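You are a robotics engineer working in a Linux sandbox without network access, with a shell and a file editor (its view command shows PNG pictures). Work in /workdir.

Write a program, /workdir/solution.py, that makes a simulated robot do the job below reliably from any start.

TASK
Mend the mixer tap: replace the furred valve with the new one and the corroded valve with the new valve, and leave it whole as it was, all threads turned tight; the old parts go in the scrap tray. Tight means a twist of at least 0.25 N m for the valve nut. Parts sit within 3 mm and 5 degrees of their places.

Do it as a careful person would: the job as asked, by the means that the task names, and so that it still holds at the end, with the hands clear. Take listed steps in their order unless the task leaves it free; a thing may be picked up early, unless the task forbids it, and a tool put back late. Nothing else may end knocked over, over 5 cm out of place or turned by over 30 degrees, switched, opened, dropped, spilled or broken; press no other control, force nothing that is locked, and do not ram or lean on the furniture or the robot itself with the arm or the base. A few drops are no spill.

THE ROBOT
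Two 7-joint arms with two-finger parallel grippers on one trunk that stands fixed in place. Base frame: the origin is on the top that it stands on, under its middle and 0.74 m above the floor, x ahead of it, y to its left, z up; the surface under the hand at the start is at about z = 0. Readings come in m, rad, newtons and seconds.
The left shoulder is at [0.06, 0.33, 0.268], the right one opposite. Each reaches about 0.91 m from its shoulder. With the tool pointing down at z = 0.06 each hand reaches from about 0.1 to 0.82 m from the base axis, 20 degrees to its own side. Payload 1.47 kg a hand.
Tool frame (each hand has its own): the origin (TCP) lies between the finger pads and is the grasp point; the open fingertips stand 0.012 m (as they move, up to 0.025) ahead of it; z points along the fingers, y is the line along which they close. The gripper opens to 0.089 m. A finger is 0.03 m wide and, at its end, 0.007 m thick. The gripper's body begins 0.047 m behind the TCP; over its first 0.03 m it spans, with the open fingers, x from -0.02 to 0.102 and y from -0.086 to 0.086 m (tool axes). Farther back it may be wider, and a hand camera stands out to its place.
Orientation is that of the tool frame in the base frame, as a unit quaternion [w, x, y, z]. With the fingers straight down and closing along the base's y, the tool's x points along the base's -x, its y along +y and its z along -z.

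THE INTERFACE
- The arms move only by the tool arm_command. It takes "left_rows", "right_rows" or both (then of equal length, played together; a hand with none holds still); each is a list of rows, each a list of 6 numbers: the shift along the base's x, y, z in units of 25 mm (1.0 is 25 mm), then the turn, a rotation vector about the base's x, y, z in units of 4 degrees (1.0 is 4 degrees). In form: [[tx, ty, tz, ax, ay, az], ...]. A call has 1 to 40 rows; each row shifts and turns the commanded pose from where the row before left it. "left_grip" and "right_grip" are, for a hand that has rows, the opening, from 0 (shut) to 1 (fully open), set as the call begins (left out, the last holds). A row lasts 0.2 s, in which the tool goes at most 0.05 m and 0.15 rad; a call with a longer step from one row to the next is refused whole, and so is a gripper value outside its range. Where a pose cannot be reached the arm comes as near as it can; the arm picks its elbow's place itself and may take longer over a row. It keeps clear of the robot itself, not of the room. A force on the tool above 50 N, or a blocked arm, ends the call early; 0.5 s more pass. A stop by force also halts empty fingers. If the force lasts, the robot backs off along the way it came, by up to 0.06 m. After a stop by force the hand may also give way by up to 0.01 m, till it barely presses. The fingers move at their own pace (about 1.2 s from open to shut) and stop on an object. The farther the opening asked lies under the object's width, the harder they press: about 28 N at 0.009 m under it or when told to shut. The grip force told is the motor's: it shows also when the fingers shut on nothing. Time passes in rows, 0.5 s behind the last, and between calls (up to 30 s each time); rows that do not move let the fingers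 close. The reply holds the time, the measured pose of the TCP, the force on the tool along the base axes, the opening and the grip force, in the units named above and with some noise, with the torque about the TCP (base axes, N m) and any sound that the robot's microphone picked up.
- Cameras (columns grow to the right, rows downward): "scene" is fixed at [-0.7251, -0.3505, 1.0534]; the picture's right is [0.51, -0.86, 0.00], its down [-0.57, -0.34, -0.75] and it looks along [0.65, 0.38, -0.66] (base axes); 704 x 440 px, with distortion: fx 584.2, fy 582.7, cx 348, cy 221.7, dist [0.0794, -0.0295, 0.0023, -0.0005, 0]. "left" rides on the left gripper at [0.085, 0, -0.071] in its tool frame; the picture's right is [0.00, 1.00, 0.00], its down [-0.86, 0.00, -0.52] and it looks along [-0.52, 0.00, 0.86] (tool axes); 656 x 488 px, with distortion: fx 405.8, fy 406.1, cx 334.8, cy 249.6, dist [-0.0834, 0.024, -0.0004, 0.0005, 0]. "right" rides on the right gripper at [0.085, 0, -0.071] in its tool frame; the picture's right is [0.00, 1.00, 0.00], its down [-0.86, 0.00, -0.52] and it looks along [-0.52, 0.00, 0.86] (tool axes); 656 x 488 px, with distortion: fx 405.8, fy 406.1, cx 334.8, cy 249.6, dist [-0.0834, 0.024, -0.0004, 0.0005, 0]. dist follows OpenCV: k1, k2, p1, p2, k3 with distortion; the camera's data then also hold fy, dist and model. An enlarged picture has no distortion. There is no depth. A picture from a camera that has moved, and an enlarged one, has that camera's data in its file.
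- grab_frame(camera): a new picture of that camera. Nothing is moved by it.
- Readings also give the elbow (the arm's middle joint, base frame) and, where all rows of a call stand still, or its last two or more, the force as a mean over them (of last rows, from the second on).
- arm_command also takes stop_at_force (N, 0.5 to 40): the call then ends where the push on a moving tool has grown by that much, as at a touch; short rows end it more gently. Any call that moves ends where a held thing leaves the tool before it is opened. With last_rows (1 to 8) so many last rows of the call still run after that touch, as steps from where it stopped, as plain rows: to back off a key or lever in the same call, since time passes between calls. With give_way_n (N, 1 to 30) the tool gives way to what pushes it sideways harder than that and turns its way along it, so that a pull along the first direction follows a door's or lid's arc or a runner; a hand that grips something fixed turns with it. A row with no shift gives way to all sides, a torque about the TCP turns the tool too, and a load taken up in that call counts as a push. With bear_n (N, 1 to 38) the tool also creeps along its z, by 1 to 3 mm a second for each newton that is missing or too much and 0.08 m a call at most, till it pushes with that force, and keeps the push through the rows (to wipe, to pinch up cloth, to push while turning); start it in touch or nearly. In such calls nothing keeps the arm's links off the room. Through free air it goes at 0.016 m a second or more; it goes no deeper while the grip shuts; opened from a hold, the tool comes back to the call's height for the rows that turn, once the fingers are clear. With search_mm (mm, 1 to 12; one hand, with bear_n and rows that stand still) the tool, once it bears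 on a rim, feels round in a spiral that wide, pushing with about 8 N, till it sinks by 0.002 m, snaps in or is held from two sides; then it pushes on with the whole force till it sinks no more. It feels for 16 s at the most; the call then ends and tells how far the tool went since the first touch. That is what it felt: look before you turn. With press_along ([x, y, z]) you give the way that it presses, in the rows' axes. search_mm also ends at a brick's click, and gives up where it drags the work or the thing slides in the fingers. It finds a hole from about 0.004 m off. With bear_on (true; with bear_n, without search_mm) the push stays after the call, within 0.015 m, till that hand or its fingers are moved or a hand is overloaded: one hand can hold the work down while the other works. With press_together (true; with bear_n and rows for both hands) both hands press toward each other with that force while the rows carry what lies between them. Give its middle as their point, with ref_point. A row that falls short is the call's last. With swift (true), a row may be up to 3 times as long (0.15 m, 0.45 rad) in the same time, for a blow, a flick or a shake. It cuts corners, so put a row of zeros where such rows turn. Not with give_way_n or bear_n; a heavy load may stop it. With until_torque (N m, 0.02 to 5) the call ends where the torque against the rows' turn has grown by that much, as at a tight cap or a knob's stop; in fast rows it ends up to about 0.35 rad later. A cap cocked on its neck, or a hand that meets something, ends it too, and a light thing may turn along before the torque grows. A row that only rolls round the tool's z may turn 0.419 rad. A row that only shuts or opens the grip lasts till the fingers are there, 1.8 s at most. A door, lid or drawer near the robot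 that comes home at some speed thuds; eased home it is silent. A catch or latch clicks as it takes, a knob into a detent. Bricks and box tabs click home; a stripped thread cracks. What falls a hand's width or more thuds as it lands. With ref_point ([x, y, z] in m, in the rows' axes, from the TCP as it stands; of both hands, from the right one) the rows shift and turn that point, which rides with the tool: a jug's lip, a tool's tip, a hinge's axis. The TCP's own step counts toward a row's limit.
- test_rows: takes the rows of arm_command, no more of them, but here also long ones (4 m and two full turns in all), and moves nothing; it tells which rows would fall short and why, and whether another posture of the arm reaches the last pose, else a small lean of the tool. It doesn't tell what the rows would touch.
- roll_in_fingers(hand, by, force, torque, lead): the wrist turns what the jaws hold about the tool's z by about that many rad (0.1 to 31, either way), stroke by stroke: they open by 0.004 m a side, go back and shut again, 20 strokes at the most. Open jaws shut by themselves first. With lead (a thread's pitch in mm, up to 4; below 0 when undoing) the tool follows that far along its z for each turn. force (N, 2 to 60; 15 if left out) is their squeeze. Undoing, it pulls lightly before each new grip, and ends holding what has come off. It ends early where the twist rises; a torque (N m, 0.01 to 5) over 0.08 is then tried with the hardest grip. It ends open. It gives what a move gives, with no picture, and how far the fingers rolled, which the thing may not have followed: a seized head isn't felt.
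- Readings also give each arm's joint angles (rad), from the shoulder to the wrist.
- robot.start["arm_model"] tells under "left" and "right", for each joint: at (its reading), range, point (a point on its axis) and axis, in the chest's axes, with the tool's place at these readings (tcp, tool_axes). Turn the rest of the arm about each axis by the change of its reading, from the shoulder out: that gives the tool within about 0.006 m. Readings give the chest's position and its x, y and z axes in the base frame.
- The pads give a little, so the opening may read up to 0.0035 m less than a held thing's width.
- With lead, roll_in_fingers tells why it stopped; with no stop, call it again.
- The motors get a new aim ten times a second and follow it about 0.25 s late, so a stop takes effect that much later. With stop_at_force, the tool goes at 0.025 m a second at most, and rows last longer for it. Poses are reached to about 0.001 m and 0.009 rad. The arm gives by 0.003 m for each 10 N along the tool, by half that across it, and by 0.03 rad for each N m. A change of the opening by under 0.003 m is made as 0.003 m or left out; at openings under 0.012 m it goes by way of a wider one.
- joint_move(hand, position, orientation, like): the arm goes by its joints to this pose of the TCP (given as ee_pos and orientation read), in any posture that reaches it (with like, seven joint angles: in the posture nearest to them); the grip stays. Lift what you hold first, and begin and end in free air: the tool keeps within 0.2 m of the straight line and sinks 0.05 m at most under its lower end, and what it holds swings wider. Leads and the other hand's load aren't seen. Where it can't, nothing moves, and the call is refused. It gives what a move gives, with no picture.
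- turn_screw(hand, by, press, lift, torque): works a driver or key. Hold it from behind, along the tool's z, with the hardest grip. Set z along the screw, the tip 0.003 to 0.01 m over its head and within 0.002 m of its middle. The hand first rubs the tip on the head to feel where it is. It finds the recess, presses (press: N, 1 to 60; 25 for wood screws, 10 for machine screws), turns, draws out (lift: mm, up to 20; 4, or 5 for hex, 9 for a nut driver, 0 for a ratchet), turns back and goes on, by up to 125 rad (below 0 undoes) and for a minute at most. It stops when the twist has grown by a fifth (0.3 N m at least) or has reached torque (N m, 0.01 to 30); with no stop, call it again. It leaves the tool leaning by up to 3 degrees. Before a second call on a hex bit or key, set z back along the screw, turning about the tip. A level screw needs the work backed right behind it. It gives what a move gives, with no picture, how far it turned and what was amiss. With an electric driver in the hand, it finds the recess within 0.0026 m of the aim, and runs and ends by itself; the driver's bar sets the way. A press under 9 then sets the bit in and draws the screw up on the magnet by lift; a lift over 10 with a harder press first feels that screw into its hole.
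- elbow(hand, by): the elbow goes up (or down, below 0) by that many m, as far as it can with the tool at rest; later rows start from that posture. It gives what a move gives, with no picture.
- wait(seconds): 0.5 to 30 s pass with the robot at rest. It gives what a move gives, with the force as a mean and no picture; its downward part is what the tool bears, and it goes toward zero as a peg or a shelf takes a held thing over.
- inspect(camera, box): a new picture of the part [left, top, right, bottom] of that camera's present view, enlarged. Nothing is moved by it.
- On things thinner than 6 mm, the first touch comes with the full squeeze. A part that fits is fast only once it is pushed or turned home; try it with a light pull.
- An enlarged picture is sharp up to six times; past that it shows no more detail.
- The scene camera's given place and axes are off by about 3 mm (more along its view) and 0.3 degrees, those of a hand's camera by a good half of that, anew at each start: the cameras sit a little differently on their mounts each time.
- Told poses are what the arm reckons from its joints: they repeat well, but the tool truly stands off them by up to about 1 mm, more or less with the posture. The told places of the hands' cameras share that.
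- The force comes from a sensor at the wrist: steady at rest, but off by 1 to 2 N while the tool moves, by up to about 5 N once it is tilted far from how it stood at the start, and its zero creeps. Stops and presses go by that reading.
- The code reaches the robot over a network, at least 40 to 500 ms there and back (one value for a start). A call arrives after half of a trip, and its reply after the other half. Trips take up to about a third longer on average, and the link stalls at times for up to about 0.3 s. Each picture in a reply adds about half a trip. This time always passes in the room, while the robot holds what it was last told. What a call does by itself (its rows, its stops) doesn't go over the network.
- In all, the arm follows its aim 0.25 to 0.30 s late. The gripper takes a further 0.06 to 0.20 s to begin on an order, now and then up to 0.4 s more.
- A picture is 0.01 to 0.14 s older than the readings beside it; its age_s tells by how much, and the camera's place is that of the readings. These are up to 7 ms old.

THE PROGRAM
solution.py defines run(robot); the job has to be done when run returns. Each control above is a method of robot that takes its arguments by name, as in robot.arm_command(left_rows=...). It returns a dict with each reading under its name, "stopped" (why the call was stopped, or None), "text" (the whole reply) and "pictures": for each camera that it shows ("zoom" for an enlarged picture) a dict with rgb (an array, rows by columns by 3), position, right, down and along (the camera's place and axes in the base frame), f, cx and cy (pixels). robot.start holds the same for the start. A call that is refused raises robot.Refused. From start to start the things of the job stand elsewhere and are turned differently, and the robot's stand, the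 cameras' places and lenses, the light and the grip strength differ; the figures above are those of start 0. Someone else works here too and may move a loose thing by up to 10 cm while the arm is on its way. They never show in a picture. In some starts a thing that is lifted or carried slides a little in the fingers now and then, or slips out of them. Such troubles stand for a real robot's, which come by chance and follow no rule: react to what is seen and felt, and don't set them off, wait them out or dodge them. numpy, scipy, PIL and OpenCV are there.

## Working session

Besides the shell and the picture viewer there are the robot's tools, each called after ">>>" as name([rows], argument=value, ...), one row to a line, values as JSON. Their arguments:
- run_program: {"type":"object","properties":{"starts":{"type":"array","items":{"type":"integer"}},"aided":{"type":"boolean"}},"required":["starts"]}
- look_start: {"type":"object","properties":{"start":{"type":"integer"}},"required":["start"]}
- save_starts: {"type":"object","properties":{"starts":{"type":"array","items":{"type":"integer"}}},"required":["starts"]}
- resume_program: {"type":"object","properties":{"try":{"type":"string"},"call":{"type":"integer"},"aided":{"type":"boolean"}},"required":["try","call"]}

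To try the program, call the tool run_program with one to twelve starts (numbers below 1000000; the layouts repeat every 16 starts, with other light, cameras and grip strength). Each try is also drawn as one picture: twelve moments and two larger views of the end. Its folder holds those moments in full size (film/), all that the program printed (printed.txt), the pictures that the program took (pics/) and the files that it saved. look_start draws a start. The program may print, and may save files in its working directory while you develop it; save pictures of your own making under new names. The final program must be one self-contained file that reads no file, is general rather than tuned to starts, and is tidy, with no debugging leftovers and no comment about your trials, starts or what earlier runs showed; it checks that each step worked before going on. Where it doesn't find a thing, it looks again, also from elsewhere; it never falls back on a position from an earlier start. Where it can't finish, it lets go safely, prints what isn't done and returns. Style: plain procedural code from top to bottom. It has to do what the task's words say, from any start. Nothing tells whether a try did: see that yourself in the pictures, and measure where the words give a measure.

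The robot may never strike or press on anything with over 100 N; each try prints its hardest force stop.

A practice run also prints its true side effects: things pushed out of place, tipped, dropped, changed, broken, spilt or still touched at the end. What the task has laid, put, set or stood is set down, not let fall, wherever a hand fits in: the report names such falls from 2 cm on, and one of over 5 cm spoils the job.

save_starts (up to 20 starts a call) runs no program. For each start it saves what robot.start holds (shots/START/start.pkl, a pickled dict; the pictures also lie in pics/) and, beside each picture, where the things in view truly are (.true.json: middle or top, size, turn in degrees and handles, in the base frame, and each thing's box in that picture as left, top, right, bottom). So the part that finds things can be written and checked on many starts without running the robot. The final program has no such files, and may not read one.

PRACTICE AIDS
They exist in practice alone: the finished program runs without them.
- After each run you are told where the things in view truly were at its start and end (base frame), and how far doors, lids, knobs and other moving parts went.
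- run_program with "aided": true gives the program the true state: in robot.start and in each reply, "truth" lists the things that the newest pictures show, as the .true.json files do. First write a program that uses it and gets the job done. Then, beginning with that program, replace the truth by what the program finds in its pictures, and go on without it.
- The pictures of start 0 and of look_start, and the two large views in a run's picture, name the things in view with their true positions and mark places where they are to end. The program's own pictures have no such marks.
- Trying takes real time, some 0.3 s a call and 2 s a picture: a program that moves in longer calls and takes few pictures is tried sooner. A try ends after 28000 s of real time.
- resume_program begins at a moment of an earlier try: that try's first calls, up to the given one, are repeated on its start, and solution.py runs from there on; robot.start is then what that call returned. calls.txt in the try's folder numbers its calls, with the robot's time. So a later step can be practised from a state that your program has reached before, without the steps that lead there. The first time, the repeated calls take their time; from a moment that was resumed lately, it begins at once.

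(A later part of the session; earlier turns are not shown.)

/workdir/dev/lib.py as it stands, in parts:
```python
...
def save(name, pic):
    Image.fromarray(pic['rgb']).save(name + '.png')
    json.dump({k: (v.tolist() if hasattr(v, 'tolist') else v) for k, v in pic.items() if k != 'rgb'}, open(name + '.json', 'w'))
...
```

View /tmp/ends041.png

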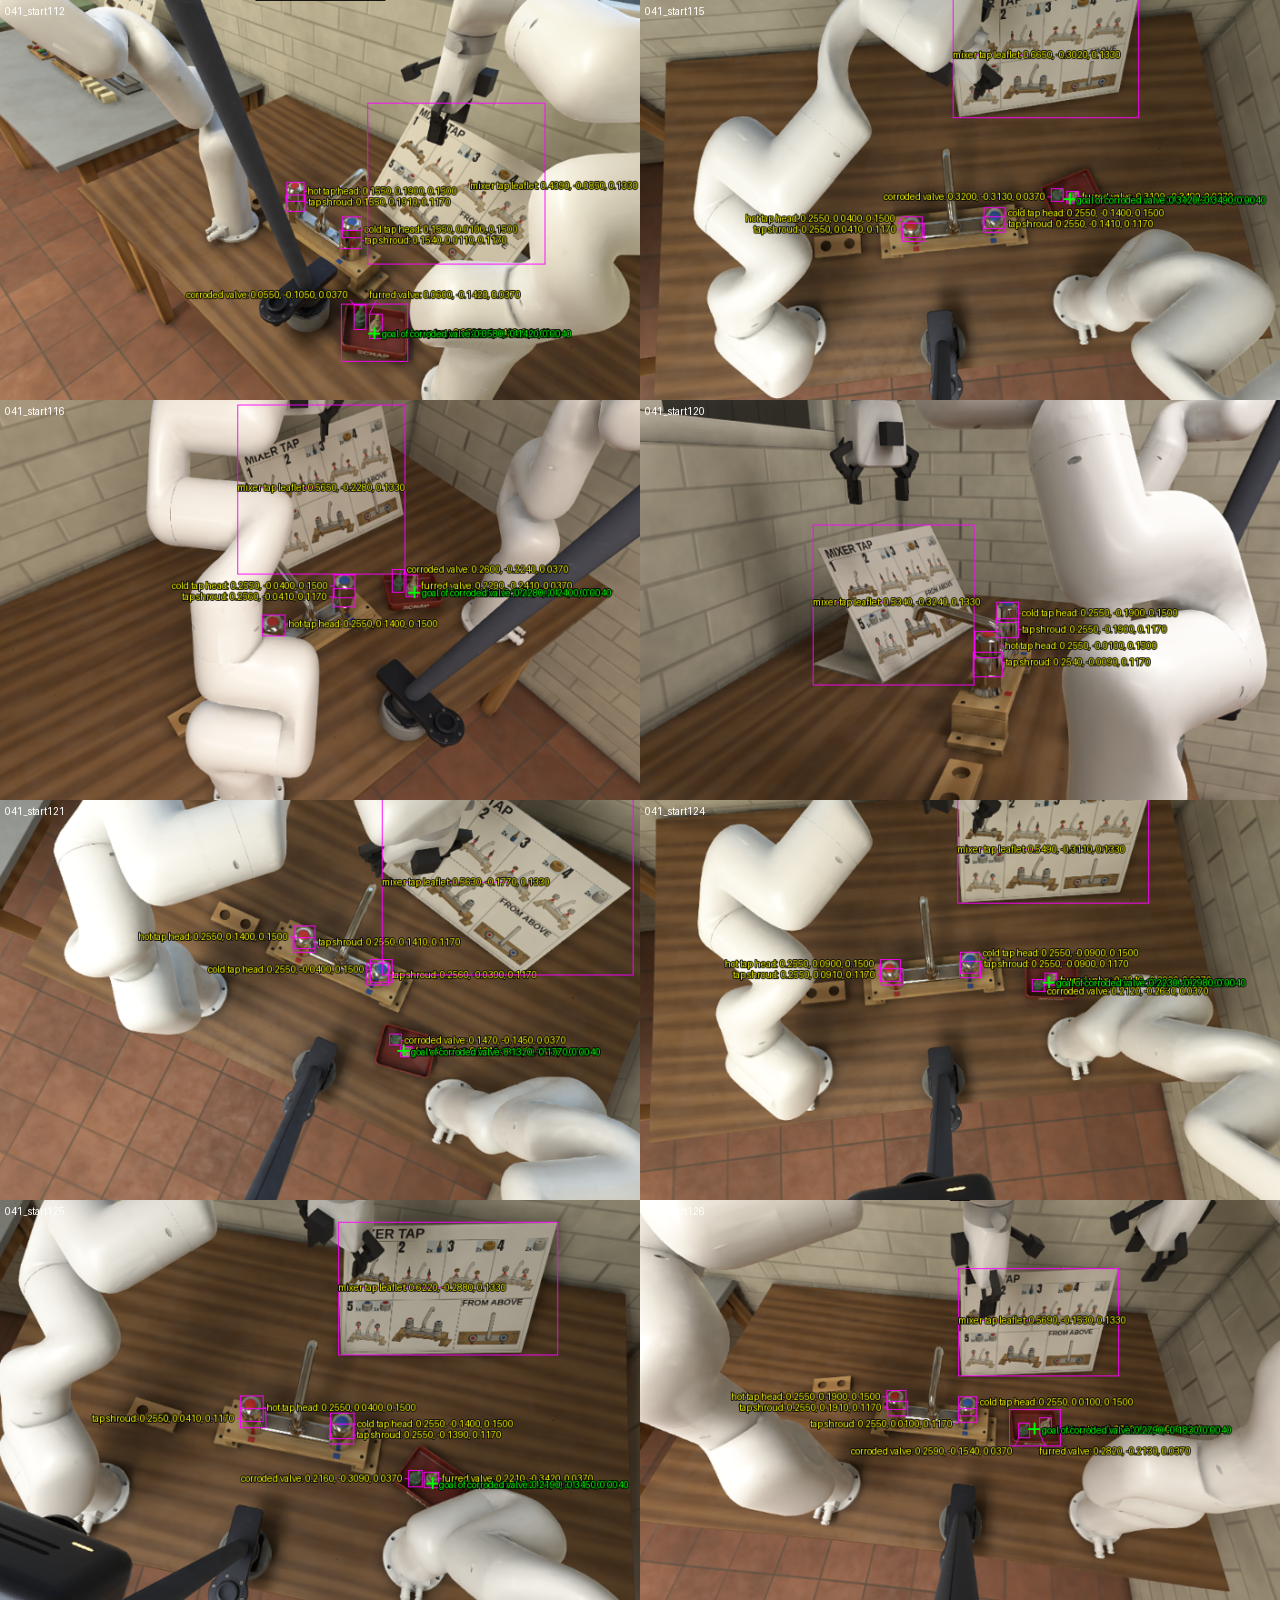

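```bash
cd /workdir && python3 - <<'E'
from PIL import Image, ImageDraw
fs=['runs/041_start116/film/08_675s.png','runs/041_start116/film/09_840s.png','runs/041_start116/film/10_982s.png','runs/041_start116/pics/386_left.png','runs/041_start116/pics/389_left.png','runs/041_start116/pics/395_left.png','runs/041_start126/pics/739_left.png','runs/041_start126/pics/755_left.png','runs/041_start126/pics/779_left.png']
sheet=Image.new('RGB',(1680,1200))
for i,f in enumerate(fs):
    im=Image.open(f).convert('RGB'); im.thumbnail((560,400)); ImageDraw.Draw(im).text((5,5),f[9:],fill='yellow')
    sheet.paste(im,(i%3*560,i//3*400))
sheet.save('/tmp/chk.png')
E
md5sum solution.py runs/040_start113/solution.py runs/041_start126/solution.py
```

```text
c2affec1596245120f962db3ff343038  solution.py
c2affec1596245120f962db3ff343038  runs/040_start113/solution.py
c2affec1596245120f962db3ff343038  runs/041_start126/solution.py
```

View /tmp/chk.png

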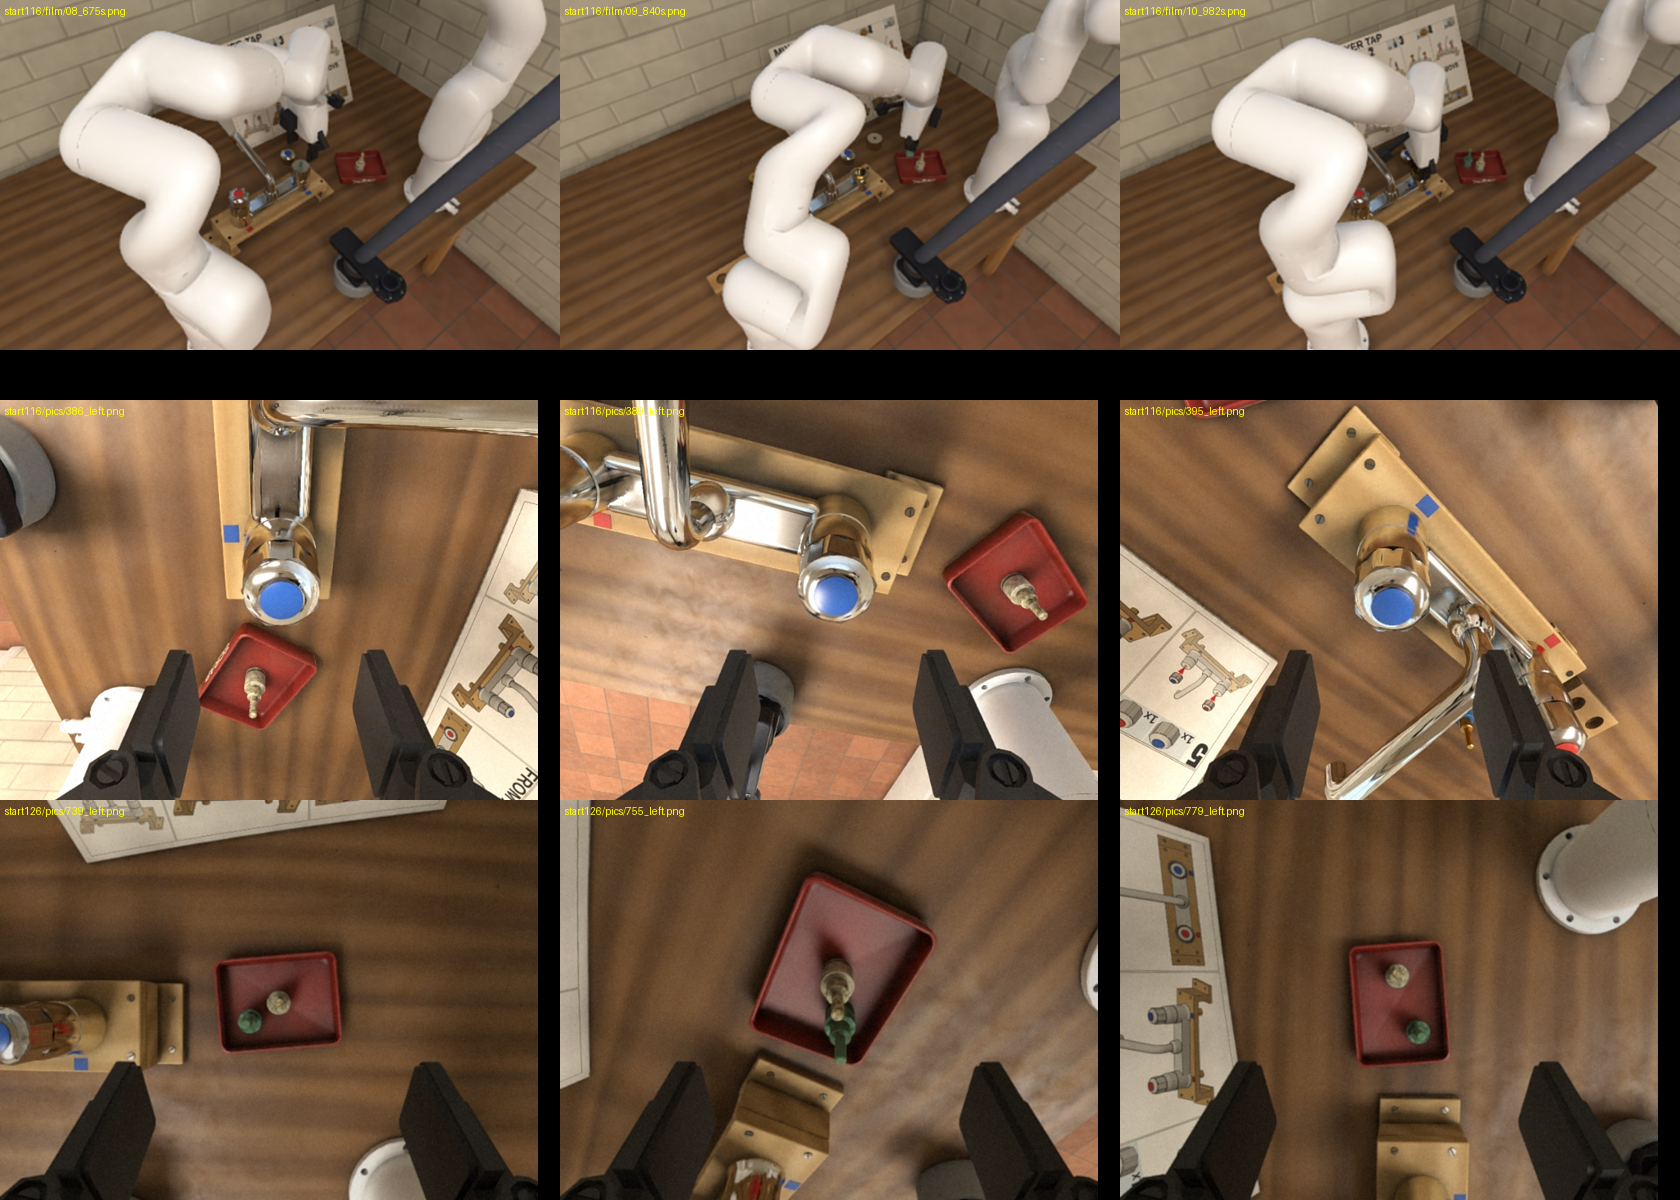

